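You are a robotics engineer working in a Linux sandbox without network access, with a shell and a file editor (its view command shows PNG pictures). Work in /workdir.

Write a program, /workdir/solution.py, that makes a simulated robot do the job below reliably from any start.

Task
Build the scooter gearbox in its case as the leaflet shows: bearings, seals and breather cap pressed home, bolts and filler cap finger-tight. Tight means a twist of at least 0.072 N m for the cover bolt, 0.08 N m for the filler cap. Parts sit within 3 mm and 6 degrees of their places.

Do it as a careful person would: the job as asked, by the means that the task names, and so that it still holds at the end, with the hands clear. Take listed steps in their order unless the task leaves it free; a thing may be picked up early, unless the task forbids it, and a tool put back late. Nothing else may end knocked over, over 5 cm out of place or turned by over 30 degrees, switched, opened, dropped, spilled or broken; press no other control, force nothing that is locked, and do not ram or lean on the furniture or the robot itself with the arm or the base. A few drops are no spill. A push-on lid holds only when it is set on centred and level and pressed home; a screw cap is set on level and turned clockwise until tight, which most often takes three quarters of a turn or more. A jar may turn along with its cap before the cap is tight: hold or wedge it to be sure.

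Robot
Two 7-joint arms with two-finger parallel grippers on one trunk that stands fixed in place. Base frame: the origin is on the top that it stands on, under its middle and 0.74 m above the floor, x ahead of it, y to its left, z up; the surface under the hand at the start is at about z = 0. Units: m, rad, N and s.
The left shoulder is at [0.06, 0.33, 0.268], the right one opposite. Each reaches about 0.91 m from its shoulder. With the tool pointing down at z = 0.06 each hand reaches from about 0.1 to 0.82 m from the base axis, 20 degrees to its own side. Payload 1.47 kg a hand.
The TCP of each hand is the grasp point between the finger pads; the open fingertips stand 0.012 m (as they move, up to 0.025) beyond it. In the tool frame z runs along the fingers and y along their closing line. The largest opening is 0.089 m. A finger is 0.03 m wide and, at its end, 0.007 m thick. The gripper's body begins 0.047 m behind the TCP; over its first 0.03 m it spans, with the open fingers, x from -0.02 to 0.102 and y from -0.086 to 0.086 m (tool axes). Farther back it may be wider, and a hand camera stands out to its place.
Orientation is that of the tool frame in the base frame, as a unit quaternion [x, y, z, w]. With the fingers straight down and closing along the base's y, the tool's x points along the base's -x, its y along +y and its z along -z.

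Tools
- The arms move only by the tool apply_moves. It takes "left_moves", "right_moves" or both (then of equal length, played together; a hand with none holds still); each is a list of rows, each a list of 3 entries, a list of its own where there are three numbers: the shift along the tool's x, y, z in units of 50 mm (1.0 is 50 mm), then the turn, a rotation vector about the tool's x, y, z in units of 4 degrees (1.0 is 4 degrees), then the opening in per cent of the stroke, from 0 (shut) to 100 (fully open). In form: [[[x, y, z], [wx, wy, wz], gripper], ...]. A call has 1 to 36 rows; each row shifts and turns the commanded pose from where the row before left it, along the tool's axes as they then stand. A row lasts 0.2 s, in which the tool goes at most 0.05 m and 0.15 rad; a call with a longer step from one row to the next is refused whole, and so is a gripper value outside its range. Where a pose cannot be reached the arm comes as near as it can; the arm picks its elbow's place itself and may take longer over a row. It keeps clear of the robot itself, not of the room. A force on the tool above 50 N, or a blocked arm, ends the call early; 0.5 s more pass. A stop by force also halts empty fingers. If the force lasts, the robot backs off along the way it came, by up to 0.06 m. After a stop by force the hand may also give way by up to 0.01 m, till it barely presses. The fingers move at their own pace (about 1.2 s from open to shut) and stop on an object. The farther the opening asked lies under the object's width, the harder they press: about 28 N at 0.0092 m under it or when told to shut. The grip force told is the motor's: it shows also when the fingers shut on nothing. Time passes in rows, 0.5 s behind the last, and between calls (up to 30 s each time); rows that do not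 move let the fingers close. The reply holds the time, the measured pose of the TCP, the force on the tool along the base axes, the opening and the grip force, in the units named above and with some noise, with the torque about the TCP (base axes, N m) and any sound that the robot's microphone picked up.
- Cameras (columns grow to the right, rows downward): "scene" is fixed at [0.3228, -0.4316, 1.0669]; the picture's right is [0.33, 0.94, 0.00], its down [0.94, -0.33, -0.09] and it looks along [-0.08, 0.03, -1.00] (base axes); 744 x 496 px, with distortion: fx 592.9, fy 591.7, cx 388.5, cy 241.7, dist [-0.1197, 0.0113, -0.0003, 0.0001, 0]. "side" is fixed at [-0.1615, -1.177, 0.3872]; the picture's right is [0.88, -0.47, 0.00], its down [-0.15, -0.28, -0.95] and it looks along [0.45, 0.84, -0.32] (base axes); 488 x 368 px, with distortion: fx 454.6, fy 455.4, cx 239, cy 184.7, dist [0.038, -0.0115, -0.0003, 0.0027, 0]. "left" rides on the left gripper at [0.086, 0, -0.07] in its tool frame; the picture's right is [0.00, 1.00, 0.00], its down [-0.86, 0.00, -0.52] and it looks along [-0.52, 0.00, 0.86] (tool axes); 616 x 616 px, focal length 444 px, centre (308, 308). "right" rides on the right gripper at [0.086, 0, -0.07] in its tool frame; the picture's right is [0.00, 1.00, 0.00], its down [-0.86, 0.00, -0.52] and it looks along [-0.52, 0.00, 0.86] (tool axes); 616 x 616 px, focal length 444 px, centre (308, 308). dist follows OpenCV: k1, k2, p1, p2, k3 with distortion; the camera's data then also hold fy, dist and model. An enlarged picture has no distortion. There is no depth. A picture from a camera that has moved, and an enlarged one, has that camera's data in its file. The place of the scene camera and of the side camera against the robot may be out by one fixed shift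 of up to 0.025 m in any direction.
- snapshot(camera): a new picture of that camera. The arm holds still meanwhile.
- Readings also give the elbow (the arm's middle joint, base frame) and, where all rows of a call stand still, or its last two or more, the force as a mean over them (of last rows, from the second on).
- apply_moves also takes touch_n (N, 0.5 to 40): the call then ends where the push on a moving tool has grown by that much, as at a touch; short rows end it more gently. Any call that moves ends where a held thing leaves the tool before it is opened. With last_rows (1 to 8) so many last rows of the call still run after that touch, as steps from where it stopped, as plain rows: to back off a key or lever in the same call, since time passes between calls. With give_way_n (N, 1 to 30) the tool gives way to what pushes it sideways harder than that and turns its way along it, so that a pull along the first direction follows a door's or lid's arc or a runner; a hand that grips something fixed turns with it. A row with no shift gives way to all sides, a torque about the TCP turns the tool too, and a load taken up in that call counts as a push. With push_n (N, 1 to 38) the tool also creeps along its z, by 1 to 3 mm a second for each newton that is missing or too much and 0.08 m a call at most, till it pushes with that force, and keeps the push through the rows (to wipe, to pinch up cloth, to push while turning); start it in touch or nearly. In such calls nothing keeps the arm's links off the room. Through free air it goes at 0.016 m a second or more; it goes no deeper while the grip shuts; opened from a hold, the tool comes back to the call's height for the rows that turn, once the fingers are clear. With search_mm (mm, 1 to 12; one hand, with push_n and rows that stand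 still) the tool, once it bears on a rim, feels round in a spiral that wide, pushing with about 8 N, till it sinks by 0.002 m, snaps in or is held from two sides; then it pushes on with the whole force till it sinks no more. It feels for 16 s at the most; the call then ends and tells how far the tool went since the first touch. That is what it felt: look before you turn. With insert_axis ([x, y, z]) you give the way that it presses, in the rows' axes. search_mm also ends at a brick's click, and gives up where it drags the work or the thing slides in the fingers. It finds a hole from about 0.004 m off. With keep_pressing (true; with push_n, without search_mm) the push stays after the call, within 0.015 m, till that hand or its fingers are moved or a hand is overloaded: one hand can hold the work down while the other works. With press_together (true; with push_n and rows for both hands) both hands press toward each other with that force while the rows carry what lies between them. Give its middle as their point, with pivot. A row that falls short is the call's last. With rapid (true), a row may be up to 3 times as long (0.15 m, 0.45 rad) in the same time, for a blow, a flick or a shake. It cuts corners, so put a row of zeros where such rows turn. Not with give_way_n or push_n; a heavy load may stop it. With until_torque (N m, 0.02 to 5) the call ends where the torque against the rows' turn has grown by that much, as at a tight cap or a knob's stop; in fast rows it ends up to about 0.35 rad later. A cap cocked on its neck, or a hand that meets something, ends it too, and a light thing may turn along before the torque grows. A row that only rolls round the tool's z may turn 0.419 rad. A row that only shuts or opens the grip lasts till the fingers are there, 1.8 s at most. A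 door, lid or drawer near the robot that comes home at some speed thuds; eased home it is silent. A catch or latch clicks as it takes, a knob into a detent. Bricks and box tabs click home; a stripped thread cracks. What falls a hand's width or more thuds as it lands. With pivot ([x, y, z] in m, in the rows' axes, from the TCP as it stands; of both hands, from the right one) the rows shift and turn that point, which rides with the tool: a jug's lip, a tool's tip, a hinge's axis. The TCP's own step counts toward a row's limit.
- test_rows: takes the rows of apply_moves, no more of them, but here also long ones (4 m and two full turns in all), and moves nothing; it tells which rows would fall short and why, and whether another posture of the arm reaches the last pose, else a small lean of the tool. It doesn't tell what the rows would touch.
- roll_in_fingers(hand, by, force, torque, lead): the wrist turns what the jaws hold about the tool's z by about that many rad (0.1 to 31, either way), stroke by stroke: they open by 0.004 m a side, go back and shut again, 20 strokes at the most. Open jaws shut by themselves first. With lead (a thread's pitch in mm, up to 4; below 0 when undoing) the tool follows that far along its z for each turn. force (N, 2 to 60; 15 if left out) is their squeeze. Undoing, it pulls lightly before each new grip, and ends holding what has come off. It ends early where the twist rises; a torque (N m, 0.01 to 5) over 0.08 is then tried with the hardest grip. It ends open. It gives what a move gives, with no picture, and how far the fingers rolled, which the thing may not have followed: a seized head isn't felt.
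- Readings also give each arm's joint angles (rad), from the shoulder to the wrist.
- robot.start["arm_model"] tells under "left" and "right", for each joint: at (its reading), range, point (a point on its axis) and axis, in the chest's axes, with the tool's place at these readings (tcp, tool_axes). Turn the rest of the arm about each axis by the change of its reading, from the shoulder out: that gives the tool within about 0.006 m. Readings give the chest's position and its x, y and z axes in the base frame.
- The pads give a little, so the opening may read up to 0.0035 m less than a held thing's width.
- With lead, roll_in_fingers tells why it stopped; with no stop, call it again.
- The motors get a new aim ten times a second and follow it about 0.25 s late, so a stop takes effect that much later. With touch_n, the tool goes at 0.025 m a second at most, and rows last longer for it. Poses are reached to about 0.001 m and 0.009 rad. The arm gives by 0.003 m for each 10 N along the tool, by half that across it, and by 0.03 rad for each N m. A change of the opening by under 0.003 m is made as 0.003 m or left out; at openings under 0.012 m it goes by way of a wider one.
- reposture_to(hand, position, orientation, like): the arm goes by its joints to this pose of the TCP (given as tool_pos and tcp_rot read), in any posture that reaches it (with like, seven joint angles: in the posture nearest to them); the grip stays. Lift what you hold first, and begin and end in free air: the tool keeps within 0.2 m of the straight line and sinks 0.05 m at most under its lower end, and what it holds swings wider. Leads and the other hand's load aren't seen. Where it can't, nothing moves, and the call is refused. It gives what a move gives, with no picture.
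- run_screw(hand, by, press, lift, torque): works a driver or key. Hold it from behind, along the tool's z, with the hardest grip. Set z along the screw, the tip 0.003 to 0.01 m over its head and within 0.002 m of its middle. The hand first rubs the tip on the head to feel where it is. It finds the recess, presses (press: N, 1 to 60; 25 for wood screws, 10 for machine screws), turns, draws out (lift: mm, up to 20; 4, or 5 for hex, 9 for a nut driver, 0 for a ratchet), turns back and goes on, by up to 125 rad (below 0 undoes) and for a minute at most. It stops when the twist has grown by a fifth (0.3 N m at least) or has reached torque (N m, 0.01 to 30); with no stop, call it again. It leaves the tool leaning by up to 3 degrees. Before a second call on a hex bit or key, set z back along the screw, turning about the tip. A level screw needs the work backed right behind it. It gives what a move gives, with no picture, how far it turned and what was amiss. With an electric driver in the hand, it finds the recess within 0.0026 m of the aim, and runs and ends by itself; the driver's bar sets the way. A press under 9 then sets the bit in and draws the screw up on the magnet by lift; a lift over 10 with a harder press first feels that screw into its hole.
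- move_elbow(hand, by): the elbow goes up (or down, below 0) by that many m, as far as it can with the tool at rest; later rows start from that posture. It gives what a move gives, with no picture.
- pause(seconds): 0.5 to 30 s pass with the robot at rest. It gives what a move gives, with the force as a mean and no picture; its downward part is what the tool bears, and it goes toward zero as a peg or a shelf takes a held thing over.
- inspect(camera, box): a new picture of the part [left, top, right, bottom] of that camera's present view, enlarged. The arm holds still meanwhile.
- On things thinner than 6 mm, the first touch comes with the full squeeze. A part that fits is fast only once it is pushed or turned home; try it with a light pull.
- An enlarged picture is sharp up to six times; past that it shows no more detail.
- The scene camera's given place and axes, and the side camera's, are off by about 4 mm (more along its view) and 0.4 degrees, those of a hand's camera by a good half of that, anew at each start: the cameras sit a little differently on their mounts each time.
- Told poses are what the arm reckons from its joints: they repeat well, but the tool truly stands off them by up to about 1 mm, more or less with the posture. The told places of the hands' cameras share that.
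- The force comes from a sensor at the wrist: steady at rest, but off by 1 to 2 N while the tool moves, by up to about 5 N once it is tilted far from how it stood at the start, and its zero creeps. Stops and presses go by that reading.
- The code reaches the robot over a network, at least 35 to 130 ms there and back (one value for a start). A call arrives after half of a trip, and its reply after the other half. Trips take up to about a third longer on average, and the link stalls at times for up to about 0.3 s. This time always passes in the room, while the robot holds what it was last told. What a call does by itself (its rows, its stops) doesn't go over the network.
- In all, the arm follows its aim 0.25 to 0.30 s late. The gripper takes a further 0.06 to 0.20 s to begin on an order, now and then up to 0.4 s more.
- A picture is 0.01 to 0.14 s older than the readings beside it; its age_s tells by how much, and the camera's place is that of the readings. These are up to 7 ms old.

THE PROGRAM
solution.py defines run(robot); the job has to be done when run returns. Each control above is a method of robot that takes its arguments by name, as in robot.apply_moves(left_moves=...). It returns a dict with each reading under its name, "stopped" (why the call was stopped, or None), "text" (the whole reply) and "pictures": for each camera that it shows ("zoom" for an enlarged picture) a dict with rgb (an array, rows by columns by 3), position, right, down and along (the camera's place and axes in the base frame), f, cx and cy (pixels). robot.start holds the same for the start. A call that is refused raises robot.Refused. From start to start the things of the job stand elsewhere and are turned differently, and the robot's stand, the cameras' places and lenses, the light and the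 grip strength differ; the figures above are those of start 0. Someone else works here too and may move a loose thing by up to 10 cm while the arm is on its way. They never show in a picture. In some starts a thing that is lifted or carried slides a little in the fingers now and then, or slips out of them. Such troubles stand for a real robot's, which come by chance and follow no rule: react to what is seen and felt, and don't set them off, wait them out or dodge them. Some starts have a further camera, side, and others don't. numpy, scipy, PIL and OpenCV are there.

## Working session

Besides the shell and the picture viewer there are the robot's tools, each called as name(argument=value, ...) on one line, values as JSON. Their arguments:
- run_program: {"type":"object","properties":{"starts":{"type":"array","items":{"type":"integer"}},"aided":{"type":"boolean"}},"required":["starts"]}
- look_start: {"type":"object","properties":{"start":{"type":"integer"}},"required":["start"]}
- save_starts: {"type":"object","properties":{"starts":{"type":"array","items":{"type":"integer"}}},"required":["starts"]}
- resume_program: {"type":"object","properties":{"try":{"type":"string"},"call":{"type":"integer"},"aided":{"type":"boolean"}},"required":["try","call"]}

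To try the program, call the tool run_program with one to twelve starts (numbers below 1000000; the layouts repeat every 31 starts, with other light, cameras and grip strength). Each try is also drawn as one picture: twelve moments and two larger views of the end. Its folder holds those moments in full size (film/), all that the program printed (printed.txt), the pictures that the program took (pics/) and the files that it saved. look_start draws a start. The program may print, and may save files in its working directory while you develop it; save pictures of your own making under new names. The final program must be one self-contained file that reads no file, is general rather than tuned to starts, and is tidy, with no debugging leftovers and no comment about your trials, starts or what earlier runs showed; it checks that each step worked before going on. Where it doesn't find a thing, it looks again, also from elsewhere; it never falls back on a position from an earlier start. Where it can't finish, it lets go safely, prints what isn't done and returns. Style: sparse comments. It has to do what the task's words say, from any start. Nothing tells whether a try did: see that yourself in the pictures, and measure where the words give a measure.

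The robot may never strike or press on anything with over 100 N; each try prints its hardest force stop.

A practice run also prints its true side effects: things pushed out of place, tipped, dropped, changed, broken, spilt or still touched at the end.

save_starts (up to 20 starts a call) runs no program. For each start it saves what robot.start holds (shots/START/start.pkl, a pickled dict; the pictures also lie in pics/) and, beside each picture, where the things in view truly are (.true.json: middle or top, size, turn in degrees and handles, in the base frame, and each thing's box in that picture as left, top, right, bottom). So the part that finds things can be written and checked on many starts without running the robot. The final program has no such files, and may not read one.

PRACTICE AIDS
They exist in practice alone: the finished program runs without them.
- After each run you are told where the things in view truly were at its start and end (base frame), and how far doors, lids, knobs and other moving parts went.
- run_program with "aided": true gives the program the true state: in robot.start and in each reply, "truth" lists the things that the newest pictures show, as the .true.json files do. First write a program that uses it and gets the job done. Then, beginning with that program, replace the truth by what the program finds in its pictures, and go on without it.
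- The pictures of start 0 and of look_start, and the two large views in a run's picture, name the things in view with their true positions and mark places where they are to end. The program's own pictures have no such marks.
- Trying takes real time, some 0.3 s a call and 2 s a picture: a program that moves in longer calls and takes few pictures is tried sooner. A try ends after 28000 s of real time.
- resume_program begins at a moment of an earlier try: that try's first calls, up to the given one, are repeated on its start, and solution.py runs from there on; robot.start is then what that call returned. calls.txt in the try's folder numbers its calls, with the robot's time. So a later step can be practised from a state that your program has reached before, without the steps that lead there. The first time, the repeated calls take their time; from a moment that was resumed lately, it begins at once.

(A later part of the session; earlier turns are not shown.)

```bash
cd /workdir && cat src/f_job.py
```

```text
# The job

@dataclass(frozen=True)
class Grasp:
    """The fingertips go depth below the part's top and close on width, at a spot and in one of the turns.

    They come opened by play more than that, and the hand leans about the part's x axis.
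    """
    depth: float
    width: float
    turns: tuple = tuple(range(0, 360, 10))
    spot: tuple = (0.0, 0.0)
    play: float = 12.0
    lean: float = 0.0

    @property
    def opening(self):
        return self.width + self.play


@dataclass(frozen=True)
class Seat:
    """Where a part belongs: a spot on the case's plan and the height of its top.

    The hand comes turned by turn degrees against the case. On its way down the part passes gates: at each it may
    catch at the first height over its home and is through at the second. It is lowered to stop over its home, or
    until it bears with limit N. It is then let go, pressed with the fingers opened to press, or screwed with a lead.
    """
    kind: Kind
    spot: tuple
    height: float
    turn: float
    gates: tuple
    stop: float
    limit: float = 6.0
    press: float = None
    lead: float = None

    def takes(self, place, home):
        """Whether a part with that pose needs no more than its pressing or screwing."""
        proud = self.gates[-1][1] if self.lead or self.press is not None else 2
        x, y, z = (place - home)[:3, 3]
        return np.hypot(x, y) < 2.5 and z < proud + 0.5 and tilt_of(place) < 5 * DEG


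GRASPS = {
    LARGE_BEARING: Grasp(6.5, 39.6), MEDIUM_BEARING: Grasp(6, 34.6), SMALL_BEARING: Grasp(5.5, 31.6),
    OUTPUT_SHAFT: Grasp(28, 16.6), INPUT_SHAFT: Grasp(28, 14.7), COUNTERSHAFT: Grasp(10.5, 14.7),
    FINAL_GEAR: Grasp(8.5, 30), WASHER: Grasp(4.5, 26, (90, 270)), DOWEL: Grasp(12.5, 12),
    GASKET: Grasp(5, 6.3, (-4, 176), (-3.5, -49.3)), COVER: Grasp(-3.3, 36.2, (90, 270), INPUT, lean=7 * DEG),
    BOLT: Grasp(6.5, 13, tuple(range(30, 360, 60)), play=10),
    OUTPUT_SEAL: Grasp(5, 32), INPUT_SEAL: Grasp(5, 26), BREATHER: Grasp(9, 14.5),
    FILLER: Grasp(8, 24.5, tuple(range(0, 360, 20))),
}
SEATS = (
    Seat(SMALL_BEARING, INPUT, 25.7, 0, ((8, 5.5),), 4.3, press=0),
    Seat(MEDIUM_BEARING, COUNTER, 26.7, 180, ((8, 5),), 3.8, press=0),
    Seat(LARGE_BEARING, OUTPUT, 27.7, 180, ((8, 4.5),), 3.3, press=0),
    Seat(OUTPUT_SHAFT, OUTPUT, 112, 180, ((8, 2),), 0),
    Seat(INPUT_SHAFT, INPUT, 100, 0, ((8, 2),), 0),
    Seat(COUNTERSHAFT, COUNTER, 71, 180, ((14, 10.5), (8, 2)), 0),
    Seat(FINAL_GEAR, OUTPUT, 65, 180, ((69, 64.5), (20, 15), (3, 2.5)), -1),
    Seat(WASHER, COUNTER, 60, 180, ((13, 6),), 4),
    Seat(DOWEL, DOWEL_HOLES[0], 73.6, 285, ((8, 6.5),), 3, 13, press=0),
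    Seat(DOWEL, DOWEL_HOLES[1], 73.6, 105, ((8, 6.5),), 3, 13, press=0),
    Seat(GASKET, (0, 0), 65.3, 0, ((10, 7.5),), 5, 2),
    Seat(COVER, (0, 0), 71.1, 0, ((47, 41), (35, 29), (9, 1.8)), -1.5, 8),
    *(Seat(BOLT, hole, 82, turn, ((25, 20), (11, 10.5)), 6, 4, lead=1.25)
      for hole, turn in zip(BOLT_HOLES, (205, 230, 215, 265))),
    Seat(OUTPUT_SEAL, OUTPUT, 88.4, 180, ((32.6, 27), (5, 3.8)), 1.5, press=19.5),
    Seat(INPUT_SEAL, INPUT, 88.4, 180, ((20.6, 15), (5, 3.8)), 1.5, press=17.5),
    Seat(BREATHER, NIPPLE, 89.5, 270, ((8.3, 5.5),), 1, press=0),
    Seat(FILLER, FILLER_HOLE, 88.6, 180, ((7, 6.1),), 2.5, 4, lead=1.5),
)
PROBES = ((0, 0), (0.9, 0), (-0.9, 0), (0, 0.9), (0, -0.9), (1.8, 0), (-1.8, 0), (1.2, 1.5), (-1.2, -1.5),
          (1.2, -1.5), (-1.2, 1.5))
SLIDE = (1.5, 0.3, 3, 2.5 * DEG, 5 * DEG, 2 * DEG)
ODD_PLAY = 8.0
RACKED = (OUTPUT_SHAFT, INPUT_SHAFT, COUNTERSHAFT, WASHER, GASKET, BOLT)
PULLABLE = (LARGE_BEARING, OUTPUT_SEAL, INPUT_SEAL)
FLOOR = 24.0
FREE_SPOTS = tuple(product(range(80, 381, 30), (-700, -660, -620, -580)))
TIGHT = 0.12  # N m


def grasp_pose(kind, place, yaw, above=0.0):
    grasp = GRASPS[kind]
    tilt = tilt_of(place)
    lean = np.cross((0, 0, 1), place[:3, 2]) / np.sinc(tilt / np.pi) * (4 * DEG < tilt < 90 * DEG)
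    tips = pose(carry(place, (*grasp.spot, -grasp.depth)), lean - grasp.lean * place[:3, 0])
    return tips @ upright(0, 0, tip_reach(grasp.width) + above, yaw)


@cache
def odd_holds(kind):
    """Other ways to hold a part: a merit, the tool's pose in the part's frame, the width, and the pose when set down.

    It is set down upright if the hold allows, or so nearly that it rights itself, or else on its side.
    """
    tip, holds, rests = tip_reach(GRASPS[kind].width), [], []
    stand = 3 if kind is WASHER else STAND_TOP
    axis = np.linspace((0, 0, -0.1), (0, 0, 0.1 - kind.height), 4 * kind.height)
    pad = np.array([(x, 0, tip - back) for x in range(-16, 17, 2) for back in range(-1, 36)])
    for tilt in (0, *(8, -8, 16, -16) * (kind not in RACKED), *(90, -90) * (kind.height > 1.5 * kind.radius)):
        tilted = pose(turn=(0, tilt * DEG, 0)) @ pose((0, 0, kind.height / 2))
        floor = (stand - kind.raised if kind in RACKED and not tilt else -0.5 - 3 * (abs(tilt) > 45)) - kind.height
        rests.append((abs(tilt) / 8, pose((0, 0, -kind.height - lowest_of(kind, tilted))) @ tilted, floor))
    stations = np.arange(2, kind.height - 1, max(2, kind.height / 9)) if kind.height > 3 else [kind.height / 2]
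    for lean, side, bite, station in product(range(-150, 151, 10), (-12, -9, 0, 9, 12), (1, 2.5, 4, 6, 9), stations):
        tool = pose((0, 0, -station), (0, np.pi - lean * DEG, 0)) @ pose((side, 0, bite - tip))
        x, _, z = carry(tool, pad).T
        width = 2 * np.sqrt(np.max(girth(kind.profile, z) ** 2 - x ** 2, initial=0))
        x, _, z = carry(inverse(tool), axis).T
        thick = 2 * girth(kind.profile, axis[:, 2]) > width - 2
        covered = np.sum((abs(x) < 14) & (abs(z - tip + 15) < 14.3) & thick) / 4
        if covered < min(3.5, 0.6 * kind.height) or width > 60 or z.min() < tip - 60:
            continue
        costs = [(cost + 3 * (np.pi - tilt_of(rest @ tool)) ** 2, rest) for cost, rest, floor in rests
                 if (rest @ tool)[2, 2] < -0.45 and carry(rest @ tool, hull(round(width)))[:, 2].min() > floor]
        if costs:
            cost, rest = min(costs, key=FIRST)
            merit = min(covered, 10) / 2 + min(bite, 4) / 2 - abs(side) / 10 - station / 30 - cost
            holds.append((merit, tool, width, rest))
    return holds


def rolling_poses(kind, place, yaw):
    """The tool's poses before and after rolling a ring from its face onto its rim, and from there over."""
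    x, y, table = place[:3, 3] - (0, 0, kind.height)
    tip = tip_reach(GRASPS[kind].width)
    return [[upright(x, y, table + height, yaw, pitch * DEG) @ pose((side, 0, bite - tip)) for pitch, height in ends]
            for side, bite, *ends in ((11.5, 2, (-64, kind.height / 2), (23, kind.radius)),
                                      (0, 4, (-28, kind.radius), (24, 0.6 * kind.radius + 0.4 * kind.height)))]


def nearest_turn(kind, place, yaw):
    """The yaw nearest to the given one at which the fingers suit a part."""
    if kind.period:
        yaw += min(wrap(yaw_of(place) + np.array(GRASPS[kind].turns) * DEG - yaw), key=abs)
    return yaw


def leeway(kind, across, along, tilt):
    return across, across, along, tilt, tilt, 0.05 if kind.period else 1e-3


class Fitter:
    def __init__(self, robot):
        self.hand = Hand(robot, "right")
        self.bench = Bench(self.hand)
        self.kind = None
        self.origin = None
        self.held = None
        self.seen = None
        self.clearness = 0.0
        self.free = None
        self.home = None
        self.missed = []

    # Taking a part

    def at_seat(self, seat, turn):
        """The hand's pose at a seat; a part that fits only one way is held with that turn."""
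        home = self.bench.case @ level(*seat.spot, seat.height - CASE.top)
        return grasp_pose(seat.kind, home, yaw_of(home) + (turn if seat.kind.flanged else seat.turn * DEG))

    def promise(self, tool, opening, discs, enough):
        """The room for the open fingers on their way to a pose; less if they missed the part with such a grip."""
        gap = min(enough, *(room(drawn_back(tool, by), opening, discs) for by in (0, 20)))
        return gap - sum(np.interp(apart(tool, other, 15), (0, 7, 25), (8, 5, 0)) for other in self.missed)

    def best_grip(self, seat, place):
        """The best usual grip: its promise, the tool's pose, and a posture in which the wrist need not flip with it."""
        kind, grasp, discs = seat.kind, GRASPS[seat.kind], self.bench.obstacles(place)
        start, end = grasp_pose(kind, place, 0), self.at_seat(seat, 0)
        flipped = cramped(start) or cramped(end) and distance(start[:3, 3], SHOULDER) < FLIPPED_REACH
        grips = []
        for turn in np.array(grasp.turns) * DEG:
            tool = grasp_pose(kind, place, yaw_of(place) + turn)
            wrists = [wrist_angle(tool, flipped), wrist_angle(self.at_seat(seat, turn), flipped or cramped(end))]
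            promise = self.promise(tool, grasp.opening, discs, 15)
            effort = abs(wrists[0] - wrists[1]) + 100 * np.maximum(np.abs(wrists) - 2.5, 0).sum()
            grips.append((promise - effort, promise, tool))
        _, promise, tool = max(grips, key=FIRST)
        return promise - 100 * (tilt_of(place) > 35 * DEG), tool, flipped

    def odd_grip(self, kind, place):
        """The best other grip: merit, promise, the poses of part and tool, the width, and the pose when set down."""
        discs, grips, best = self.bench.obstacles(place), [], (-100, -300)
        discs = discs[np.linalg.norm(discs[:, :2] - place[:2, 3], axis=1) < discs[:, 2] + 300]
        spins = [level(0, 0, 0, turn * DEG + np.arctan2(place[2, 1], place[2, 0])) for turn in range(0, 360, 10)]
        for spin, (merit, hold, width, rest) in product(spins, odd_holds(kind)):
            tool = place @ spin @ hold
            if tool[2, 2] < -0.45 and abs(tool[2, 1]) < 0.6:
                grips.append((merit - 2 * (1 + tool[2, 2]) - 4 * abs(tool[2, 1]), tool, width, rest @ spin.T))
        for merit, tool, width, rest in sorted(grips, key=FIRST, reverse=True):
            if merit + 12 > best[0] and merit - strain(tool) + 12 > best[0]:
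                promise = self.promise(tool, width + ODD_PLAY, discs, 6)
                best = max(best, (merit - strain(tool) + 2 * promise, promise, place, tool, width, rest), key=FIRST)
        return best

    def look_closely(self, kind, place):
        """The pose of a loose part as seen from just above it."""
        view = self.hand.view_of(carry(place, ((0, 0, 0), (0, 0, -kind.height))), kind.radius + 14)
        found, share = measure(view, kind, place, 14, leeway(kind, 2, 0.1, 0.004))
        for guess in (levelled(place), place) if self.hand.left_at is not None else ():
            other, better = measure(view, kind, at_rest(kind, guess), 14, leeway(kind, 2, 2, 0.05))
            found, share = (at_rest(kind, other), better) if better > 1.1 * share else (at_rest(kind, found), share)
        dbg("look", kind.name, found[:3, 3] - place[:3, 3], found[2, 3] - kind.top, tilt_of(found) / DEG, share)
        if share < 0.4:
            raise Trouble(f"the {kind.name} is no longer where it was")
        return found

    def hover(self, kind, tool, flipped, opening):
        """Brings the open hand to above a pose."""
        self.hand.asked = opening
        self.bench.go_over(drawn_back(tool, GRASPS[kind].depth + (110 if kind.flanged else 45)), flipped)

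    def pick(self, seat, known):
        """Takes a part with its usual grip; one that does not lie well for that is set right instead."""
        hand, kind, grasp = self.hand, seat.kind, GRASPS[seat.kind]
        self.bench.forget(known)
        self.bench.tried.append((kind, known[:3, 3]))
        if self.missed:
            hand.left_at = known[:3, 3]
        if kind is WASHER and self.origin:
            known = known @ level(0, 0, 0, yaw_of(self.origin[0]) - yaw_of(known))
        promise, tool, flipped = self.best_grip(seat, known)
        dbg("usual", promise, tilt_of(known) / DEG)
        if kind.profile and (promise < (-4 if hand.left_at is None else 1.5) or len(self.missed) > 3):
            ways = [known] + [other_way_up(kind, known)] * (kind is DOWEL)
            _, other, *grip = max((self.odd_grip(kind, way) for way in ways), key=FIRST)
            dbg("odd", other, grip and (grip[1][:3, 2], grip[2], tilt_of(grip[3]) / DEG))
            if other > promise or other > 0:
                self.set_right(kind, *grip)
                raise Trouble(f"the {kind.name} had to be set right")
        if promise < -80:
            raise GiveUp(f"the {kind.name} lies where the fingers cannot take it")
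        self.missed.append(tool)
        self.hover(kind, tool, flipped, grasp.opening)
        place = self.look_closely(kind, known)
        yaw = nearest_turn(kind, place, yaw_of(tool))
        self.origin = self.origin or (place, yaw)
        self.close_on(kind, grasp_pose(kind, place, yaw), grasp.width, max(2.5, grasp.depth - kind.height + 1))
        self.learn_hold(kind, place)
        self.lift()

    def close_on(self, kind, tool, width, slack):
        hand = self.hand
        if not hand.line(drawn_back(tool, abs(GRASPS[kind].depth) + 12), step=15, touch_n=5):
            hand.line(tool, step=3, rest=1, touch_n=5)
        if hand.xyz[2] > tool[2, 3] + slack:
            raise Trouble(f"the fingers met something beside the {kind.name}")
        hand.grip(0)
        dbg("grip", hand.opening, hand.xyz - tool[:3, 3], hand.force)
        if not width - 2.5 < hand.opening < width + slack:
            raise Trouble(f"the fingers missed the {kind.name}")
        self.kind = kind

    def lift(self):
        self.hand.holds = self.hand.opening
        self.hand.shift(z=25, step=5)
        self.missed.clear()

    def learn_hold(self, kind, place):
        """Measures the gripped part while it still rests, so that its height is known."""
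        hand = self.hand
        view = hand.view_of(carry(place, kind.edges[:, :3]), 8)
        doubt = 0.01 if hand.left_at is None or abs(lowest_of(kind, place)) < 0.1 else 1
        resting, self.clearness = fit([view], kind.edges, place, leeway(kind, 2, doubt, 0.02), (2, 1, 0.5, 0.25))
        seen = fit([view], kind.edges, resting, leeway(kind, 1, 1, 0.02))[0]
        self.held, self.seen = inverse(hand.pose) @ resting, inverse(hand.pose) @ seen
        dbg("ref", (inverse(hand.pose) @ place)[:3, 3], self.held[:3, 3], self.seen[:3, 3], self.seen[:2, 2] / DEG, self.clearness)
        if self.clearness < 0.25:
            raise Trouble(f"the fingers have no proper hold of the {kind.name}")

    def check_hold(self):
        """Measures how the part has shifted in the fingers."""
        if self.seen is None:
            return
        hand, kind = self.hand, self.kind
        expected = hand.pose @ self.seen
        view = hand.view_of(carry(expected, kind.edges[:, :3]), 8)
        reaches = (4, 2, 1, 0.5, 0.25) if kind.flanged else (1, 0.5, 0.25)
        place, share = fit([view], kind.edges, expected, leeway(kind, 1, 1, 0.02), reaches)
< truncated lines 286-366 >
...:2]) > 1), -1.3)
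        dbg("fed", self.over(home), hand.force - free)

    def enter(self, home, yaw, gates, stop, limit, sweep=1.0):
        """Takes the part down through the gates, feeling round for each one at which it catches."""
        hand, held = self.hand, self.held
        self.free = hand.force
        for number, (mouth, through) in enumerate(gates):
            for tried, (x, y) in enumerate(PROBES):
                if tried or not number:
                    shift = sweep * level(0, 0, 0, yaw)[:3, :2] @ (x, y)
                    self.line_up(self.holding_at(pose(shift) @ home, yaw, mouth + 2))
                elif self.over(home) > mouth + 4:
                    hand.shift(z=mouth + 2 - self.over(home), step=2, touch_n=4)
                self.feed(home, through - 1.2 if number + 1 < len(gates) else stop, limit)
                if self.over(home) < through:
                    break
                hand.ease()
                hand.shift(z=max(mouth + 5 - self.over(home), 3), step=2)
                self.check_hold()
                if tilt_of(inverse(held) @ self.held) > 6 * DEG:
                    raise Trouble(f"the {self.kind.name} has been pushed askew in the fingers")
            else:
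                raise Trouble(f"the {self.kind.name} does not go into its seat")

    def let_go(self, play):
        hand = self.hand
        hand.ease()
        hand.grip(hand.opening + play)
        hand.shift(z=abs(GRASPS[self.kind].depth) + 10, step=5)

    def press(self, seat, home, yaw):
        """Presses a part home with the fingertips."""
        hand = self.hand
        tool = upright(*home[:3, 3] + (0, 0, tip_reach(seat.press)), yaw)
        hand.grip(seat.press)
        if hand.tips > home[2, 3] + 30:
            hand.line(pose((0, 0, 20)) @ tool, step=10, touch_n=4)
        hand.line(pose((0, 0, -2)) @ tool, step=1.5, touch_n=4)
        dbg("touch", hand.tips - home[2, 3])
        for force in (15, 28, 38, 46, 49):
            if hand.snapped or force > 40 and hand.tips < home[2, 3] + 0.7:
                break
            hand.bear_down(force)
            dbg("press", hand.tips - home[2, 3], hand.force, hand.snapped)
        proud = hand.tips - home[2, 3]
        hand.ease()
        hand.shift(z=10, step=5)
        if not hand.snapped and proud > (2 if seat.kind is DOWEL else 1.2):
            raise Trouble(f"the {seat.kind.name} stands proud of its seat")

    def sight(self, kind, home, above):
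        """The pose of a part that stands about so far above its home, and the share of its edges that show."""
        view = self.hand.view_of(carry(pose((0, 0, above)) @ home, kind.edges[:, :3]), 8)
        guesses = [pose((0, 0, above + step)) @ home for step in (0, -2, 2, 4)]
        if 0 < kind.period < np.pi:
            guesses = [best_turn(view, kind.edges, guess, kind.period)[1] for guess in guesses]
        fits = [fit([view], kind.edges, guess, leeway(kind, 0.5, 1, 0.01), (1.5, 0.7, 0.3)) for guess in guesses]
        place, share = max(fits, key=SECOND)
        dbg("sight", kind.name, (place - home)[:3, 3], place[:2, 2] / DEG, share)
        return place, share

    def screw(self, seat, home, above):
        """Runs a part that stands so far above its home down its thread and tightens it."""
        hand, kind, stopped = self.hand, seat.kind, False
        hand.ease()
        for _ in range(9):
            if not hand.holds:
                hand.grip(GRASPS[kind].width + 8)
                place, share = self.sight(kind, home, above)
                if share < 0.3:
                    raise Trouble(f"the {kind.name} does not show in its hole")
                above = place[2, 3] - home[2, 3]
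                yaw = yaw_of(hand.pose) + 60 * DEG * (hand.reading("joint angles")[6] > -1.8)
                hand.line(grasp_pose(kind, place, nearest_turn(kind, place, yaw)), step=3)
                if stopped and self.tighten():
                    hand.shift(z=GRASPS[kind].depth + 10, step=5)
                    return
            rolled, stopped = hand.roll(13, seat.lead)
            above = max(above - seat.lead * rolled / (2 * np.pi), 0)
        raise Trouble(f"the {kind.name} does not come tight")

    def tighten(self):
        """Turns the part in small steps until it holds a steady twist."""
        hand, opening = self.hand, self.hand.opening
        twists, zero = [], hand.twist
        hand.grip(0)
        while len(twists) < 20 and not (len(twists) > 2 and min(twists[-3:]) > TIGHT):
            hand.line(hand.aim @ pose(turn=(0, 0, 1.5 * DEG)))
            twists.append(hand.twist - zero)
        dbg("twists", zero, np.array(twists), hand.opening)
        hand.grip(opening)
        return min(twists[-3:]) > TIGHT

    def confirm(self, seat, home):
        kind = seat.kind
        self.hand.rise_to(seat.height + (120 if kind.flanged else 70), step=15)
        place, share = self.sight(kind, home, 0)
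        proud = seat.press is None and place[2, 3] > home[2, 3] + (3.5 if seat.lead else 2)
        if share < 0.35 or proud or tilt_of(place) > 4.5 * DEG:
            raise Trouble(f"the {kind.name} does not sit in its place")

    # Starting over

    def set_down(self, place, yaw):
        """Lowers the held part onto the table or into its stand and lets go of it."""
        hand = self.hand
        try:
            self.check_hold()
            self.enter(place, yaw, ((18, 5),), -1, 4, 1.5)
        except Trouble:
            if not hand.holds:
                raise
            hand.line(self.holding_at(place, yaw, -2), step=1.5, touch_n=3)
        down = self.over(place) < 6
        self.let_go(6)
        if down:
            self.bench.loose.append((self.kind, place))
            hand.left_at = None

    def resting_place(self, rest):
        """A place and a yaw of the hand for setting down the held part, which will have the pose rest there."""
        kind, discs = self.kind, self.bench.standing()
        stands = tilt_of(rest) < 45 * DEG
        if stands and kind in RACKED:
            places = [self.origin[0] if self.origin else level(*self.bench.last_seen[kind])]
        else:
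            places = [level(*spot, kind.height) for spot in FREE_SPOTS]
            places.sort(key=lambda place: -clearance(kind, place, discs))

        def merit(option):
            tool = self.holding_at(*option)
            wrist_out = distance(wrist_of(tool), SHOULDER) - distance(tool[:3, 3], SHOULDER)
            top_out = (tool @ self.held @ rest)[:2, 2] @ (tool[:2, 3] - SHOULDER[:2]) / distance(tool[:3, 3], SHOULDER)
            return min(room(tool, self.hand.opening + 6, discs), 15) - strain(tool) + wrist_out / 100 + 5 * top_out

        return max(product(places[:6], np.arange(0, 360, 15) * DEG), key=merit)

    def set_right(self, kind, place, tool, width, rest):
        """Takes a part that lies badly with an odd grip and sets it down where and as it can be taken better."""
        hand = self.hand
        self.missed.append(tool)
        self.hover(kind, tool, cramped(tool), width + ODD_PLAY)
        self.close_on(kind, tool, width, 4.6)
        self.held, self.seen = inverse(hand.pose) @ place @ inverse(rest), None
        self.held[1, 3] = 0
        self.lift()
        place, yaw = self.resting_place(rest)
        tool = self.holding_at(place, yaw)
        dbg("rest", place[:3, 3], yaw / DEG, tilt_of(rest) / DEG, tool[:3, 2])
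        self.bench.go_over(pose((0, 0, 45)) @ tool, cramped(tool), 260)
        self.set_down(place, yaw)
        if tilt_of(rest) > 45 * DEG:
            self.bench.forget(place)
            hand.left_at = place[:3, 3]

    def comes_out(self, seat, yaw):
        """Tries a ring in its seat with a light pull; if it comes, the hand holds it."""
        hand, kind, grasp = self.hand, seat.kind, GRASPS[seat.kind]
        hand.grip(grasp.width + 4)
        with suppress(Trouble):
            short = max(grasp.depth + FLOOR - seat.height - 1.5, 0)
            self.close_on(kind, grasp_pose(kind, self.home, yaw, short), grasp.width, 2.5)
            self.learn_hold(kind, self.home)
            hand.holds = hand.opening
            if not hand.shift(z=12, step=1.5, touch_n=6):
                return True
        self.let_go(3)
        return False

    def turn_over(self, kind):
        """Sets the held ring down where there is room and rolls it over onto its other face."""
        hand, width, discs = self.hand, GRASPS[kind].width, self.bench.standing()
        places = [level(*spot, kind.height) for spot in FREE_SPOTS]

        def merit(option):
            tools = [tool for ends in rolling_poses(kind, *option) for tool in ends]
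            gaps = [room(tool @ pose((0, 0, -back)), width + 6, discs) for tool in tools for back in (0, 100)]
            return min(*gaps, clearance(kind, option[0], discs) - 15, 20) - 3 * max(map(strain, tools))

        place, yaw = max(product(places, np.arange(0, 360, 20) * DEG), key=merit)
        dbg("turn over", place[:3, 3], yaw / DEG, merit((place, yaw)))
        self.origin = place, yaw
        hand.rise_to(self.bench.built_up + kind.height + 35, step=5)
        self.take_to(place, yaw, 30)
        self.set_down(place, yaw)
        self.bench.forget(place)
        hand.left_at = place[:3, 3]
        hand.grip(width + 6)
        hand.through([pose((0, 0, 35)) @ tool for tool in (hand.aim, rolling_poses(kind, place, yaw)[0][0])])
        for start, end in rolling_poses(kind, self.look_closely(kind, place), yaw):
            hand.line(pose((0, 0, 4)) @ start, step=6, touch_n=4)
            hand.line(start, step=1.5, touch_n=3)
            hand.grip(0)
            dbg("rolling", hand.opening, hand.xyz - start[:3, 3], hand.force)
            if abs(hand.opening - width) > 2.5:
                break
            hand.through([pose((0, 0, 12)) @ tool for tool in (start, end)])
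            hand.line(pose((0, 0, -2)) @ end, step=1.5, touch_n=2)
            hand.ease()
            dbg("rolled", hand.opening, hand.xyz - end[:3, 3], hand.force)
            hand.grip(width + 4)

    def back_off(self):
        """Puts back what the hand still holds and takes the open hand away."""
        hand = self.hand
        with suppress(Trouble):
            if hand.holds and self.seen is not None:
                hand.ease()
                hand.rise_to(self.bench.built_up + self.kind.height + 30, step=5)
                self.take_to(*self.origin, 30)
                self.set_down(*self.origin)
        with suppress(Trouble):
            if hand.holds:
                hand.line(at_height(hand.aim, 30), step=5, touch_n=4)
        hand.holds = 0.0
        with suppress(Trouble):
            hand.ease()
            if not hand.asked:
                hand.grip(min(hand.opening + 6, STROKE))
            hand.line(drawn_back(hand.aim, 30), step=5)

    def revisit(self, seat):
        """The pose of a part that left the fingers at its seat, if it is still there."""
        kind, mouth = seat.kind, seat.gates[0][0]
        tool = self.at_seat(seat, 0)
        self.hover(kind, pose((0, 0, mouth)) @ tool, cramped(tool), GRASPS[kind].opening)
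        self.home = self.locate(seat)
        view = self.hand.view_of(carry(self.home, ((0, 0, 0), (0, 0, mouth))), kind.radius + 12)
        guesses = [pose((0, 0, z)) @ self.home for z in np.arange(0, mouth + 4, 4)]
        place, share = max((measure(view, kind, guess, 6, leeway(kind, 2, 2, 0.05)) for guess in guesses),
                           key=SECOND)
        dbg("revisit", (place - self.home)[:3, 3], place[:2, 2] / DEG, share, view.tinted(replace(kind, probes=kind.probes[:1]), place))
        if share < 0.5 or view.tinted(replace(kind, probes=kind.probes[:1]), place) < 0.3:
            return None
        if kind.profile and distance(place[:3, 3], self.home[:3, 3]) > 2.5:
            score, leaning = self.bench.examine(kind, kind.middle(place)[:2], 80, 20)
            return at_rest(kind, leaning) if score > SURE else place
        return place

    def find(self, seat):
        """Where the part is: at its seat if it left the fingers there, where it has fallen, or where it was seen."""
        place, left_at = None, self.hand.left_at
        if left_at is not None and distance(left_at, self.home[:3, 3]) < 30 + np.hypot(*GRASPS[seat.kind].spot):
            place = self.revisit(seat)
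        if left_at is not None and place is None:
            place = self.bench.hunt(seat.kind, left_at)
        return self.bench.where(seat.kind) if place is None else place

    def attempt(self, seat):
        hand, kind = self.hand, seat.kind
        place, yaw = self.find(seat), yaw_of(self.at_seat(seat, 0))
        dbg("found", kind.middle(place), tilt_of(place) / DEG)
        if seat.takes(place, self.home):
            self.hover(kind, grasp_pose(kind, place, yaw), cramped(self.at_seat(seat, 0)), GRASPS[kind].opening)
        else:
            self.pick(seat, place)
            self.home = self.bring(seat, yaw)
            hand.snapped = False
            self.enter(self.home, yaw, seat.gates, seat.stop, seat.limit)
            place = hand.pose @ self.held
            if not seat.lead:
                self.let_go(3 if seat.height < CASE.top and seat.press is not None else 6)
        if seat.lead:
            self.screw(seat, self.home, (place - self.home)[2, 3])
        elif seat.press is not None:
            self.press(seat, self.home, yaw)
            if kind in PULLABLE and not hand.snapped and self.comes_out(seat, yaw):
                self.turn_over(kind)
                raise Trouble(f"the {kind.name} did not hold and has been turned over")
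            if kind is not DOWEL and not hand.snapped:
                print(f"The {kind.name} is down in its seat, but was not heard to snap in.")
        self.confirm(seat, self.home)

    def install(self, seat):
        hand, bench, kind = self.hand, self.bench, seat.kind
        self.home = bench.case @ level(*seat.spot, seat.height - CASE.top)
        self.origin, self.missed, hand.left_at, hand.snapped = None, [], None, False
        for _ in range(10):
            try:
                self.attempt(seat)
                break
            except (Trouble, hand.robot.Refused, ValueError, cv2.error) as trouble:
                dbg("TROUBLE", trouble)
                print(f"{trouble}; starting over")
                self.back_off()
        else:
            raise GiveUp(f"the {kind.name} could not be fitted")
        bench.wanted[kind] -= 1
        bench.fitted.append((kind, self.home))
        bench.built_up = max(bench.built_up, seat.height)
        if kind.flanged:
            bench.layer = (kind, seat.height)

    def prepare(self):
        for shift in (0, 30, -30):
            self.bench = Bench(self.hand)
            with suppress(Trouble):
                self.bench.survey(shift)
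                self.bench.calibrate()
                return self.bench.note_stands()
        raise GiveUp("the case could not be measured")
```

```bash
cd /workdir && sed -n 280,370p src/f_job.py; cat src/g_run.py
```

```text
            return
        hand, kind = self.hand, self.kind
        expected = hand.pose @ self.seen
        view = hand.view_of(carry(expected, kind.edges[:, :3]), 8)
        reaches = (4, 2, 1, 0.5, 0.25) if kind.flanged else (1, 0.5, 0.25)
        place, share = fit([view], kind.edges, expected, leeway(kind, 1, 1, 0.02), reaches)
        if share < 0.85 * self.clearness:
            guesses = search_about(view, kind, expected, hand.pose @ pose((0, 0, 21)), SLIDE)
            other, better = max((fit([view], kind.edges, guess, leeway(kind, 1, 1, 0.04)) for guess in guesses),
                                key=SECOND)
            dbg("wide", share, better)
            if better > 1.15 * share:
                place, share = other, better
        seen = inverse(hand.pose) @ place
        shift = (seen - self.seen)[:3, 3]
        sight = (self.seen[:3, 3] - LENS) / np.linalg.norm(self.seen[:3, 3] - LENS)
        dbg("hold", self.held[:3, 3], shift, np.cross(shift, sight)[1], seen[:2, 2] / DEG, share)
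        if share < 0.45 * self.clearness:
            raise Trouble(f"the {kind.name} sits badly in the fingers")
        if not kind.flanged and abs(np.cross(shift, sight)[1]) < 0.35:
            # Distance from the lens is the least sure, so it is kept unless the part has moved across the picture.
            shift -= sight * (shift @ sight)
            seen[:3, 3] = self.seen[:3, 3] + shift
        self.held = seen if kind.flanged else pose(self.held[:3, 3] + shift, turn_of(seen))
        self.seen = seen

    # Setting it in

    def locate(self, seat):
        """Measures the case anew by its uppermost layer; gives a part's pose when home."""
        kind, height = self.bench.layer
        place, view = self.bench.case @ level(0, 0, height - CASE.top), self.hand.view()
        fits = [fit([view], kind.edges, place @ level(x, y, 0), (1, 1, 0.5, 0.002, 0.002, 0.003), (1.5, 0.7, 0.35))
                for x, y in product((0, -2.5, 2.5, -5, 5), repeat=2)]
        found, share = max(fits, key=lambda entry: entry[1] - 0.025 * apart(entry[0], place, 0))
        dbg("locate", found[:3, 3] - place[:3, 3], (yaw_of(found) - yaw_of(place)) / DEG, share)
        return (found if share > 0.22 else place) @ level(*seat.spot, seat.height - height)

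    def holding_at(self, home, yaw, above=0.0):
        """The tool pose that holds the part level over its home; a round part is turned so that the hand has yaw."""
        if not self.kind.flanged:
            home = level(*home[:3, 3], yaw - yaw_of(inverse(self.held)))
        return pose((0, 0, above)) @ home @ inverse(self.held)

    def over(self, home):
        """How far the held part is above its home."""
        return (self.hand.pose @ self.held)[2, 3] - home[2, 3]

    def take_to(self, place, yaw, above):
        tool = self.holding_at(place, yaw)
        flipped = cramped(tool) or self.hand.flipped and abs(wrist_angle(tool, True)) < 2.7
        self.bench.carry_to(pose((0, 0, above)) @ tool, flipped, self.kind, self.held)

    def bring(self, seat, yaw):
        """Brings the held part to just short of its seat and measures both; gives the part's pose when home."""
        hand = self.hand
        self.take_to(self.home, yaw, max(seat.gates[0][0], CASE.top + self.kind.height - seat.height) + 16)
        self.check_hold()
        if tilt_of(self.held) < 175 * DEG - GRASPS[self.kind].lean:
            raise Trouble(f"the {self.kind.name} hangs askew in the fingers")
        if hand.line(self.holding_at(self.locate(seat), yaw, seat.gates[0][0] + 5), step=15, rest=1, touch_n=6):
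            raise Trouble(f"the {self.kind.name} met something above its seat")
        self.check_hold()
        return self.locate(seat)

    def line_up(self, tool):
        """Goes to a pose just short of a gate and makes sure that the part's foot is centred there."""
        hand, foot = self.hand, carry(self.held, (0, 0, -self.kind.height))
        aim = tool
        for _ in range(4):
            if hand.line(aim, step=3, touch_n=6):
                break
            miss = carry(hand.pose, foot) - carry(tool, foot)
            dbg("lined", miss)
            if np.hypot(*miss[:2]) < 0.4:
                break
            aim = pose(miss * (-0.5, -0.5, 0)) @ aim
            hand.shift(z=3)

    def feed(self, home, stop, limit):
        """Lowers the part in small steps, giving way sideways, until it is down to stop over its home or it bears."""
        hand, free = self.hand, self.free
        for _ in range(int(self.over(home) - stop) + 8):
            push = hand.force - free
            if self.over(home) < stop + 0.4 or push[2] > limit:
                break
            hand.shift(*0.2 * push[:2] * (np.hypot(*push[:2]) > 1), -1.3)
        dbg("fed", self.over(home), hand.force - free)

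    def enter(self, home, yaw, gates, stop, limit, sweep=1.0):
        """Takes the part down through the gates, feeling round for each one at which it catches."""


def run(robot):
    fitter, spare = Fitter(robot), Hand(robot, "left")
    remaining = list(SEATS)
    try:
        spare.rise_to(390)
        spare.line(upright(320, 170, 400, -20 * DEG))
        fitter.prepare()
        while remaining:
            fitter.install(remaining[0])
            remaining.pop(0)
    except Exception as trouble:
        print(f"Stopped: {trouble}. Not fitted: {', '.join(seat.kind.name for seat in remaining)}.")
        with suppress(robot.Refused):
            fitter.back_off()
    else:
        print("The gearbox is assembled.")
    with suppress(Trouble, robot.Refused):
        fitter.hand.rise_to(240)
```

```bash
cd /workdir && cat src/e_bench.py
```

```text
# The table

KIT = {CASE: 1, COVER: 1, GASKET: 1, FINAL_GEAR: 1, COUNTERSHAFT: 1, LARGE_BEARING: 1, MEDIUM_BEARING: 1,
       SMALL_BEARING: 1, OUTPUT_SEAL: 1, INPUT_SEAL: 1, FILLER: 1, WASHER: 1, BOLT: 4, DOWEL: 2, BREATHER: 1,
       OUTPUT_SHAFT: 1, INPUT_SHAFT: 1}
OUTLOOKS = ((100, -680, 0), (255, -690, 0), (410, -670, 0), (410, -410, 15), (320, -420, 90), (400, -160, 110),
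            (170, -150, 180))
TRAVEL_HEIGHT = 210.0
LEAFLET = 235.0  # behind the middle of the case
SURE = 0.68
BERTH = 14.0
STAND_TOP = 17.0


def outline(kind, place):
    """Discs (x, y, radius, top) that cover a thing."""
    discs = [(0, 0, z, radius) for radius, z in kind.profile]
    if kind.flanged:
        discs = [(*centre, 0, LUG) for centre in BOLT_HOLES + DOWEL_HOLES]
        discs += [(*centre, -38 if kind is CASE else 0, radius + WALL) for centre, radius in CAVITY]
    if kind is COVER:
        discs += [(*INPUT, 12, 18), (*OUTPUT, 12, 21), (*NIPPLE, 12, 7)]
    if kind is CASE:
        discs += [(*point[:3], WALL / 2) for point in contour(WALL / 2, 0)[::2]]
        discs += [(x, y, -54, 35) for x in (-83, -42, 0, 42, 83) for y in (-36, 36)]
    x, y, z = carry(place, np.array(discs)[:, :3]).T
    return np.c_[x, y, np.array(discs)[:, 3], z]


@cache
def hull(opening):
    """Points that fill the gripper and the wrist, in the tool's frame."""
    half = opening / 2
    slices = ((-15, 15, half + 7, 0), (-11, 11, half + 14, 8), (-15, 15, half + 7, 20), (-20, 20, half + 24, 38),
              (-20, 20, half + 42, 48), (18, 102, 50, 68), (-45, 45, 60, 95), (-45, 45, 45, 140), (-50, 50, 50, 200))
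    return np.array([(x, y, tip_reach(opening) - back) for first, last, width, back in slices
                     for x in np.linspace(first, last, 7) for y in np.linspace(-width, width, 9)])


def room(tool, opening, discs):
    """The narrowest gap between the gripper and the discs; a gap above a disc counts fourfold."""
    points = carry(tool, hull(round(opening)))
    discs = discs[discs[:, 3] > points[:, 2].min() - 10]
    gaps = np.maximum(cdist(points[:, :2], discs[:, :2]) - discs[:, 2], 4 * (points[:, 2:] - discs[:, 3]))
    return float(gaps.min(initial=99))


def shadow(kind, place):
    """A disc (x, y, radius, bottom) that covers a part from below."""
    foot = min(carry(place, circle(kind.radius, z)[:, :3])[:, 2].min() for z in (0, -kind.height))
    return np.array([*place[:2, 3], kind.radius + kind.height * np.sin(tilt_of(place)), foot])


def clearance(kind, place, discs):
    """The narrowest gap between a part and the discs."""
    x, y, radius, foot = shadow(kind, place)
    aside = np.linalg.norm(discs[:, :2] - (x, y), axis=1) - discs[:, 2] - radius
    return float(np.maximum(aside, foot - discs[:, 3]).min())


def safe_height(tool, opening, kind, held, discs):
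    """The least height of the tool at which the gripper and the part in it pass over the discs."""
    under = np.vstack([np.insert(carry(tool, hull(round(opening))), 2, 0, 1), shadow(kind, tool @ held)])
    near = cdist(under[:, :2], discs[:, :2]) < under[:, 2:3] + discs[:, 2] + BERTH
    return tool[2, 3] + BERTH - (under[:, 3:] - np.maximum(discs[:, 3], STAND_TOP))[near].min()


def other_way_up(kind, place):
    return place @ pose((0, 0, -kind.height), (np.pi, 0, 0))


def lowest_of(kind, place):
    edges = np.vstack([circle(*corner) for corner in kind.profile] or [contour(WALL, -kind.height)])
    return carry(place, edges[:, :3])[:, 2].min()


def steady_tilts(kind):
    """The tilts at which a part lies on a level top."""
    corners = np.array([(side * radius, z) for radius, z in kind.profile for side in (1, -1)], np.float32)
    corners = cv2.convexHull(corners)[:, 0] if kind.profile else np.zeros((0, 2))
    return [0] + [abs(np.arctan2(z, x)) for x, z in np.roll(corners, -1, 0) - corners if np.hypot(x, z) > 7]


def at_rest(kind, place):
    """A fallen part's pose, laid on the table if it nearly is; of two like ends the upper one is taken as its top."""
    change = min(np.array(steady_tilts(kind)) - tilt_of(place), key=abs)
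    if lowest_of(kind, place) < 3.5:
        if abs(change) * kind.size < 2:
            place = tipped(place, kind.middle(place), change)
        place = pose((0, 0, -lowest_of(kind, place))) @ place
    return other_way_up(kind, place) if kind.topple == 90 and tilt_of(place) > 90 * DEG else place


class Bench:
    """Keeps track of where the case and the loose parts are."""

    def __init__(self, hand):
        self.hand = hand
        self.case = None
        self.layer = (CASE, CASE.top)
        self.built_up = CASE.top
        self.wanted = dict(KIT)
        self.loose = []
        self.fitted = []
        self.stands = []
        self.tried = []
        self.last_seen = {}

    def go_over(self, tool, flipped=False, height=TRAVEL_HEIGHT, near=40.0):
        """Goes to a pose from above; unless it is near, the arm takes a new posture for it."""
        hand = self.hand
        turn = np.linalg.norm(turn_of(inverse(hand.pose) @ tool))
        if distance(hand.xyz, tool[:3, 3]) >= near or turn > 0.2 or flipped != hand.flipped:
            hand.rise_to(height)
            hand.travel(at_height(tool, max(height, tool[2, 3])), flipped)
        else:
            hand.rise_to(tool[2, 3])
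        hand.line(tool, rest=1)

    def carry_to(self, tool, flipped, kind, held):
        """Takes a held part to a pose, level and as low as is safe."""
        hand = self.hand
        if flipped != hand.flipped or cramped(tool) and hand.reading("joint angles")[1] > 0:
            return self.go_over(tool, flipped)
        way = hand.arc(tool, 260 if kind.flanged else 215)
        discs = self.obstacles(max(way, key=lambda corner: corner[0, 3]))[:-1]
        safe = partial(safe_height, opening=hand.opening, kind=kind, held=held, discs=discs)
        legs = [max(map(safe, between(*leg, 14))) for leg in zip(way, way[1:] + [tool])]
        way = list(map(at_height, way, np.maximum.accumulate([max(hand.aim[2, 3], safe(way[0])), *legs])[1:]))
        dbg("carry", np.array([(corner @ held)[2, 3] - kind.height for corner in way]).round(), safe(tool) - tool[2, 3])
        try:
            if hand.through(way + [at_height(tool, max(tool[2, 3], safe(tool)))]):
                raise Trouble(f"the {kind.name} met something on its way")
        except OutOfReach:
            self.go_over(tool, flipped, near=0)

    def watch(self, x, y, yaw, short):
        """Holds the camera high and so far short of a spot, with the fingers out of its way."""
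        tool = upright(0, 0, 0, yaw, -15 * DEG)
        lens = np.array([x - short * np.cos(yaw), y - short * np.sin(yaw), 350])
        self.go_over(pose(lens - carry(tool, LENS)) @ tool)
        if self.hand.asked < STROKE:
            self.hand.grip(STROKE)

    def overlook(self, shift):
        """Views of the whole work place."""
        views = []
        for x, y, yaw in OUTLOOKS:
            self.watch(x + shift, y + shift, yaw * DEG, 35)
            views += [self.hand.view((left, 0, left + 390, 390)) for left in (0, 226)]
        self.hand.gains[:] = white_balance(views)
        return views

    def credit(self, kind, point):
        """How far to trust a find: less on the leaflet, whose drawings look like parts, and where one was not there."""
        on_leaflet = self.case is not None and point[0] > self.case[0, 3] + LEAFLET - 10
        return 0.5 ** (on_leaflet + sum(other is kind and distance(point, spot) < 10 for other, spot in self.tried))

    def behind_case(self, point, eye):
        sight = [eye + (point - eye) * (eye[2] - z) / (eye[2] - point[2]) for z in (point[2], max(point[2], 70))]
        return self.case is not None and beyond_cavity(carry(inverse(self.case), sight)).min() < WALL

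    def taken(self, point, radius):
        """Whether a known thing lies at a point."""
        discs = np.vstack([outline(*thing) for thing in self.loose + self.fitted] + [(0, 1e3, 0, 0)])
        return (np.linalg.norm(discs[:, :2] - point[:2], axis=1) < discs[:, 2] + min(radius, 20) - 3).any()

    def places(self, kind):
        return [place for other, place in self.loose if other is kind]

    def forget(self, place):
        self.loose = [thing for thing in self.loose if thing[1] is not place]

    def survey(self, shift=0.0):
        """Finds all loose parts anew, the larger and clearer ones first; from shifted places also doubtful ones."""
        self.loose, views = [], self.overlook(shift)
        for kind in filter(self.wanted.get, KIT):
            found = [(score * self.credit(kind, place[:3, 3]), place, view) for view in views
                     for score, place in search(view, kind) if score > 0.45 and place[1, 3] < 10]
            for score, place, view in sorted(found, key=FIRST, reverse=True):
                point = place[:3, 3]
                if len(self.places(kind)) == self.wanted[kind] or score < 0.4 and not shift:
                    break
                if self.behind_case(point, view.camera[:3, 3]) or self.taken(point, kind.radius):
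                    continue
                if kind is WASHER:
                    place = best_turn(view, RAILS, place, np.pi)[1]
                self.loose.append((kind, level(*point[:2], kind.top, yaw_of(place))))
                self.last_seen[kind] = self.loose[-1][1][:3, 3]
                if kind is CASE:
                    self.case = self.loose[-1][1]
        dbg("missing", [(kind.name, self.wanted[kind] - len(self.places(kind))) for kind in KIT if len(self.places(kind)) < self.wanted[kind]], self.hand.gains)

    def calibrate(self):
        """Finds the camera's true place on the hand by turning the wrist over the case."""
        hand, (x, y, _) = self.hand, self.where(CASE)[:3, 3]
        hand.mount[:] = np.eye(4)
        yaws = bearing_of((x, y)) + np.array([45, 135, 225, 315]) * DEG
        self.go_over(upright(x, y, 235, yaws[0]))
        views = []
        for height, yaw in zip([235] * 4 + [130] * 4, [*yaws, *yaws[::-1]]):
            hand.line(upright(x, y, height, yaw), rest=1)
            views.append(hand.view())
        places = [place for view in views[:4] for _, place in search(view, CASE, level(x, y, CASE.top), 30)[:1]]
        if len(places) < 4:
            raise Trouble("the case does not show from all sides")
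        case = level(*np.mean(places, 0)[:2, 3], CASE.top, yaw_of(places[0]))
        offsets = [(case - place)[:3, 3] @ view.camera[:3, :3] for view, place in zip(views, places)]
        hand.mount[:] = hand.mount @ pose(np.mean(offsets, 0))
        for count, reaches in ((4, (3, 2, 1, 0.5)), (8, (1.5, 1, 0.6))):
            case, share = fit(views[:count], CASE.edges, case, (5, 5, 0.01, 0.005, 0.005, 0.03), reaches,
                              (3, 3, 5, 0.01, 0.01, 1e-6))
        dbg("calibrated", share, hand.mount[:3, 3], turn_of(hand.mount) / DEG)
        if share < 0.35:
            raise Trouble("the views of the case disagree")
        self.forget(self.where(CASE))
        self.case, self.fitted, self.wanted[CASE] = case, [(CASE, case)], 0
        lens = np.mean([inverse(view.tool) @ view.told for view in views], 0)
        hand.lens = pose(lens[:3, 3], turn_of(lens))

    def note_stands(self):
        ends = [self.where(kind)[:2, 3] for kind in (INPUT_SHAFT, OUTPUT_SHAFT)]
        self.stands = [(*at, 25, STAND_TOP) for at in np.linspace(*ends, 7)]
        self.stands += [(*place[:2, 3], 21, STAND_TOP) for place in self.places(BOLT)]
        self.stands += [(*carry(place, (x, y, 0))[:2], 14, 11) for place in self.places(WASHER)
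                        for x, y in product((-10, 10), repeat=2)]

    def where(self, kind):
        """The pose of the nearest loose part of a kind; looks round again if one is missing."""
        for shift in (0, 50, -50):
            if len(self.places(kind)) < (1 if shift else self.wanted[kind]):
                self.survey(shift)
        if self.case is None:
            raise GiveUp("the case is nowhere to be seen")
        if self.places(kind):
            return min(self.places(kind), key=lambda place: distance(place[:3, 3], SHOULDER))
        place = self.hunt(kind, self.last_seen.get(kind, self.case[:3, 3]))
        if place is None:
            raise GiveUp(f"the {kind.name} is nowhere to be seen")
        return place

    def peer(self, spot, turn, short):
        """Points the camera down at a spot, from a side that is turned against the way to the arm's base."""
        x, y = off_the_base(level(min(spot[0], 420), np.clip(spot[1], -760, -90), 0), 230)[:2, 3]
        self.watch(x, y, bearing_of((x, y)) + np.pi + turn * DEG, short)

    def sightings(self, kind, spot, half):
        """Close views of what may be a stray part near a spot, each with the poses that suit it best."""
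        look, lowest = kind.fallen, min(kind.radius, kind.height / 2)
        by_case = beyond_cavity(carry(inverse(self.case), (*spot, 0))) < 30 + half
        heights = lowest + np.array([4, 35, 68][:3 if by_case else 1 + (kind.height > 50)])
        view = self.hand.view_of([(*spot, z) for z in heights], half + 5 + kind.size)

        def same_spot(a, b):
            return distance(*view.project([kind.middle(a), kind.middle(b)])) * view.grain(a[:3, 3]) < 0.8 * kind.size

        others = [place for other, place in self.loose + self.fitted if other is kind]
        found = [(score, place) for z in heights for score, place in search_fallen(view, look, level(*spot, z), half)
                 if not any(same_spot(place, other) for other in others)]
        for guess in leading(found, half // 10 if kind.profile else 1, same_spot):
            if any(same_spot(guess, other) for other in others):
                continue
            close = self.hand.view_of(kind.middle(guess), 1.3 * kind.size + 10)
            guesses = search_fallen(close, look, level(*kind.middle(guess)), 0.3 * kind.size + 10)
            fits = settle([close], look, leading(guesses, 8, lambda a, b: a[:3, 2] @ b[:3, 2] > 0.95))
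            dbg("sighting", kind.middle(guess), *[f"{s:.2f}/{tilt_of(p) / DEG:.0f}" for s, p in fits[:3]])
            if fits and fits[0][0] > 0.55 and not any(same_spot(fits[0][1], other) for other in others):
                others.append(fits[0][1])
                yield close, [place for _, place in fits[:3]] + [levelled(fits[0][1])]

    def examine(self, kind, spot, turn, half):
        """The pose of a stray part near a spot on which two views from different sides agree best, and how well."""
        self.peer(spot, turn, 0)
        sightings, look, best = list(self.sightings(kind, spot, half)), kind.fallen, (0, None)
        for side in (-turn, 0) if sightings else ():
            self.peer(spot, side, 130)
            for close, guesses in sightings:
                other = self.hand.view_of(kind.middle(guesses[0]), kind.size + 20)
                score, place = settle([close, other], look, [along_sight(close, other, look, at) for at in guesses])[0]
                score *= self.credit(kind, place[:3, 3]) ** 0.25 * (lowest_of(kind, place) > -7)
                dbg("second", kind.middle(place), score, tilt_of(place) / DEG)
                best = max(best, (score, place), key=FIRST)
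                if best[0] > SURE:
                    return best
        return best

    def hunt(self, kind, near):
        """Finds a part that may lie in any attitude, beginning near a point; the longer it takes, the less will do."""
        steps = np.array(sorted(product(range(-2, 3), repeat=2), key=np.linalg.norm))
        spots = [(spot, turn) for turn, shift in ((80, 0), (-80, 55)) for spot in near[:2] + shift + 110 * steps
                 if -80 < spot[0] < 560 and -850 < spot[1] < 20 and distance(spot, SHOULDER) > 40]
        best, checked = (0, None), []
        for number, (spot, turn) in enumerate(spots):
            score, place = self.examine(kind, spot, turn, 60)
            if score > 0.38 and all(distance(kind.middle(place), other) > 8 for other in checked):
                checked.append(kind.middle(place))
                best = max(best, (score - 0.1, place), self.examine(kind, checked[-1][:2], -turn, 20), key=FIRST)
            if best[0] > max(SURE - 0.016 * number, 0.4):
                return at_rest(kind, best[1])
        return None

    def obstacles(self, place):
        """Discs for all that stands round a place, the arm's base last; the leaflet stands close behind the parts."""
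        discs = [outline(*thing) for thing in self.loose + self.fitted] + self.stands
        back = max(place[0, 3] + 40, self.case[0, 3] + LEAFLET)
        discs += [(back + 1000 + 0.3 * z, place[1, 3], 1000, z + 20) for z in range(0, 200, 20)]
        return np.vstack(discs + [(0, 0, 1e4, -1), (*SHOULDER[:2], 83, 400)])

    def standing(self):
        """The obstacles without the table."""
        discs = self.obstacles(self.case)
        return discs[discs[:, 3] > 0]
```

```bash
cd /workdir && cat runs/061_start813/printed.txt; ls runs/061_start813; wc -l runs/061_start813/calls.txt; ls runs/061_start813/pics | tail -40; echo; cat runs/061_start816/printed.txt; cat dev/full.py dev/build.py
```

```text
the part slipped out of the fingers; starting over
the part slipped out of the fingers; starting over
the fingers missed the bolt; starting over
the bolt had to be set right; starting over
the bolt had to be set right; starting over
the part slipped out of the fingers; starting over
the bolt had to be set right; starting over
Stopped: the bolt is nowhere to be seen. Not fitted: bolt, output seal, input seal, breather cap, filler cap.
calls.txt
film
film.png
pics
printed.txt
solution.py
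1475 runs/061_start813/calls.txt
916_zoom.json
916_zoom.png
919_zoom.json
919_zoom.png
922_zoom.json
922_zoom.png
926_zoom.json
926_zoom.png
962_zoom.json
962_zoom.png
963_zoom.json
963_zoom.png
966_zoom.json
966_zoom.png
969_zoom.json
969_zoom.png
972_zoom.json
972_zoom.png
973_zoom.json
973_zoom.png
974_zoom.json
974_zoom.png
977_zoom.json
977_zoom.png
980_zoom.json
980_zoom.png
984_zoom.json
984_zoom.png
987_zoom.json
987_zoom.png
990_zoom.json
990_zoom.png
991_zoom.json
991_zoom.png
992_zoom.json
992_zoom.png
995_zoom.json
995_zoom.png
998_zoom.json
998_zoom.png

the part slipped out of the fingers; starting over
The small bearing is down in its seat, but was not heard to snap in.
the fingers missed the final gear; starting over
The gearbox is assembled.
def run(robot):
    f = begin(robot); hand = f.hand
    if not RESUME:
        left = Hand(hand.robot, 'left')
        left.rise_to(390); left.line(upright(320,170,400,-20*DEG))
        f.prepare()
        mark(f, 's0')
    first = BEGIN if 'BEGIN' in globals() else int(RESUME['name'][1:]) if RESUME else 0
    try:
        for n, seat in list(enumerate(SEATS))[first:globals().get('LAST', 99)]:
            dbg('#####', n, seat.kind.name)
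            f.install(seat)
            mark(f, f's{n + 1}')
        hand.rise_to(240)
        print('done')
    except (GiveUp, Trouble) as e:
        print('gave up at', n, e); dbg('GAVE UP', e)
    import resource; dbg('RSS', resource.getrusage(resource.RUSAGE_SELF).ru_maxrss // 1024)
"""build.py main.py [try mark]"""
import sys,json,glob
src=''.join(open(f).read() for f in sorted(glob.glob('/workdir/src/[a-y]_*.py')))
res=None
if len(sys.argv)>2:
    d=glob.glob(f'/workdir/runs/{sys.argv[2]}*')[0]
    res=[r for r in map(json.loads,open(d+'/state.jsonl')) if r['name']==sys.argv[3]][-1]
    print(d.split('/')[-1],'call',res['call'])
open('/workdir/solution.py','w').write(src+f'RESUME = {res!r}\n'+open('/workdir/src/z_dev.py').read()+open(sys.argv[1]).read())
import py_compile; py_compile.compile('/workdir/solution.py',cfile='/tmp/x.pyc',doraise=True)
```

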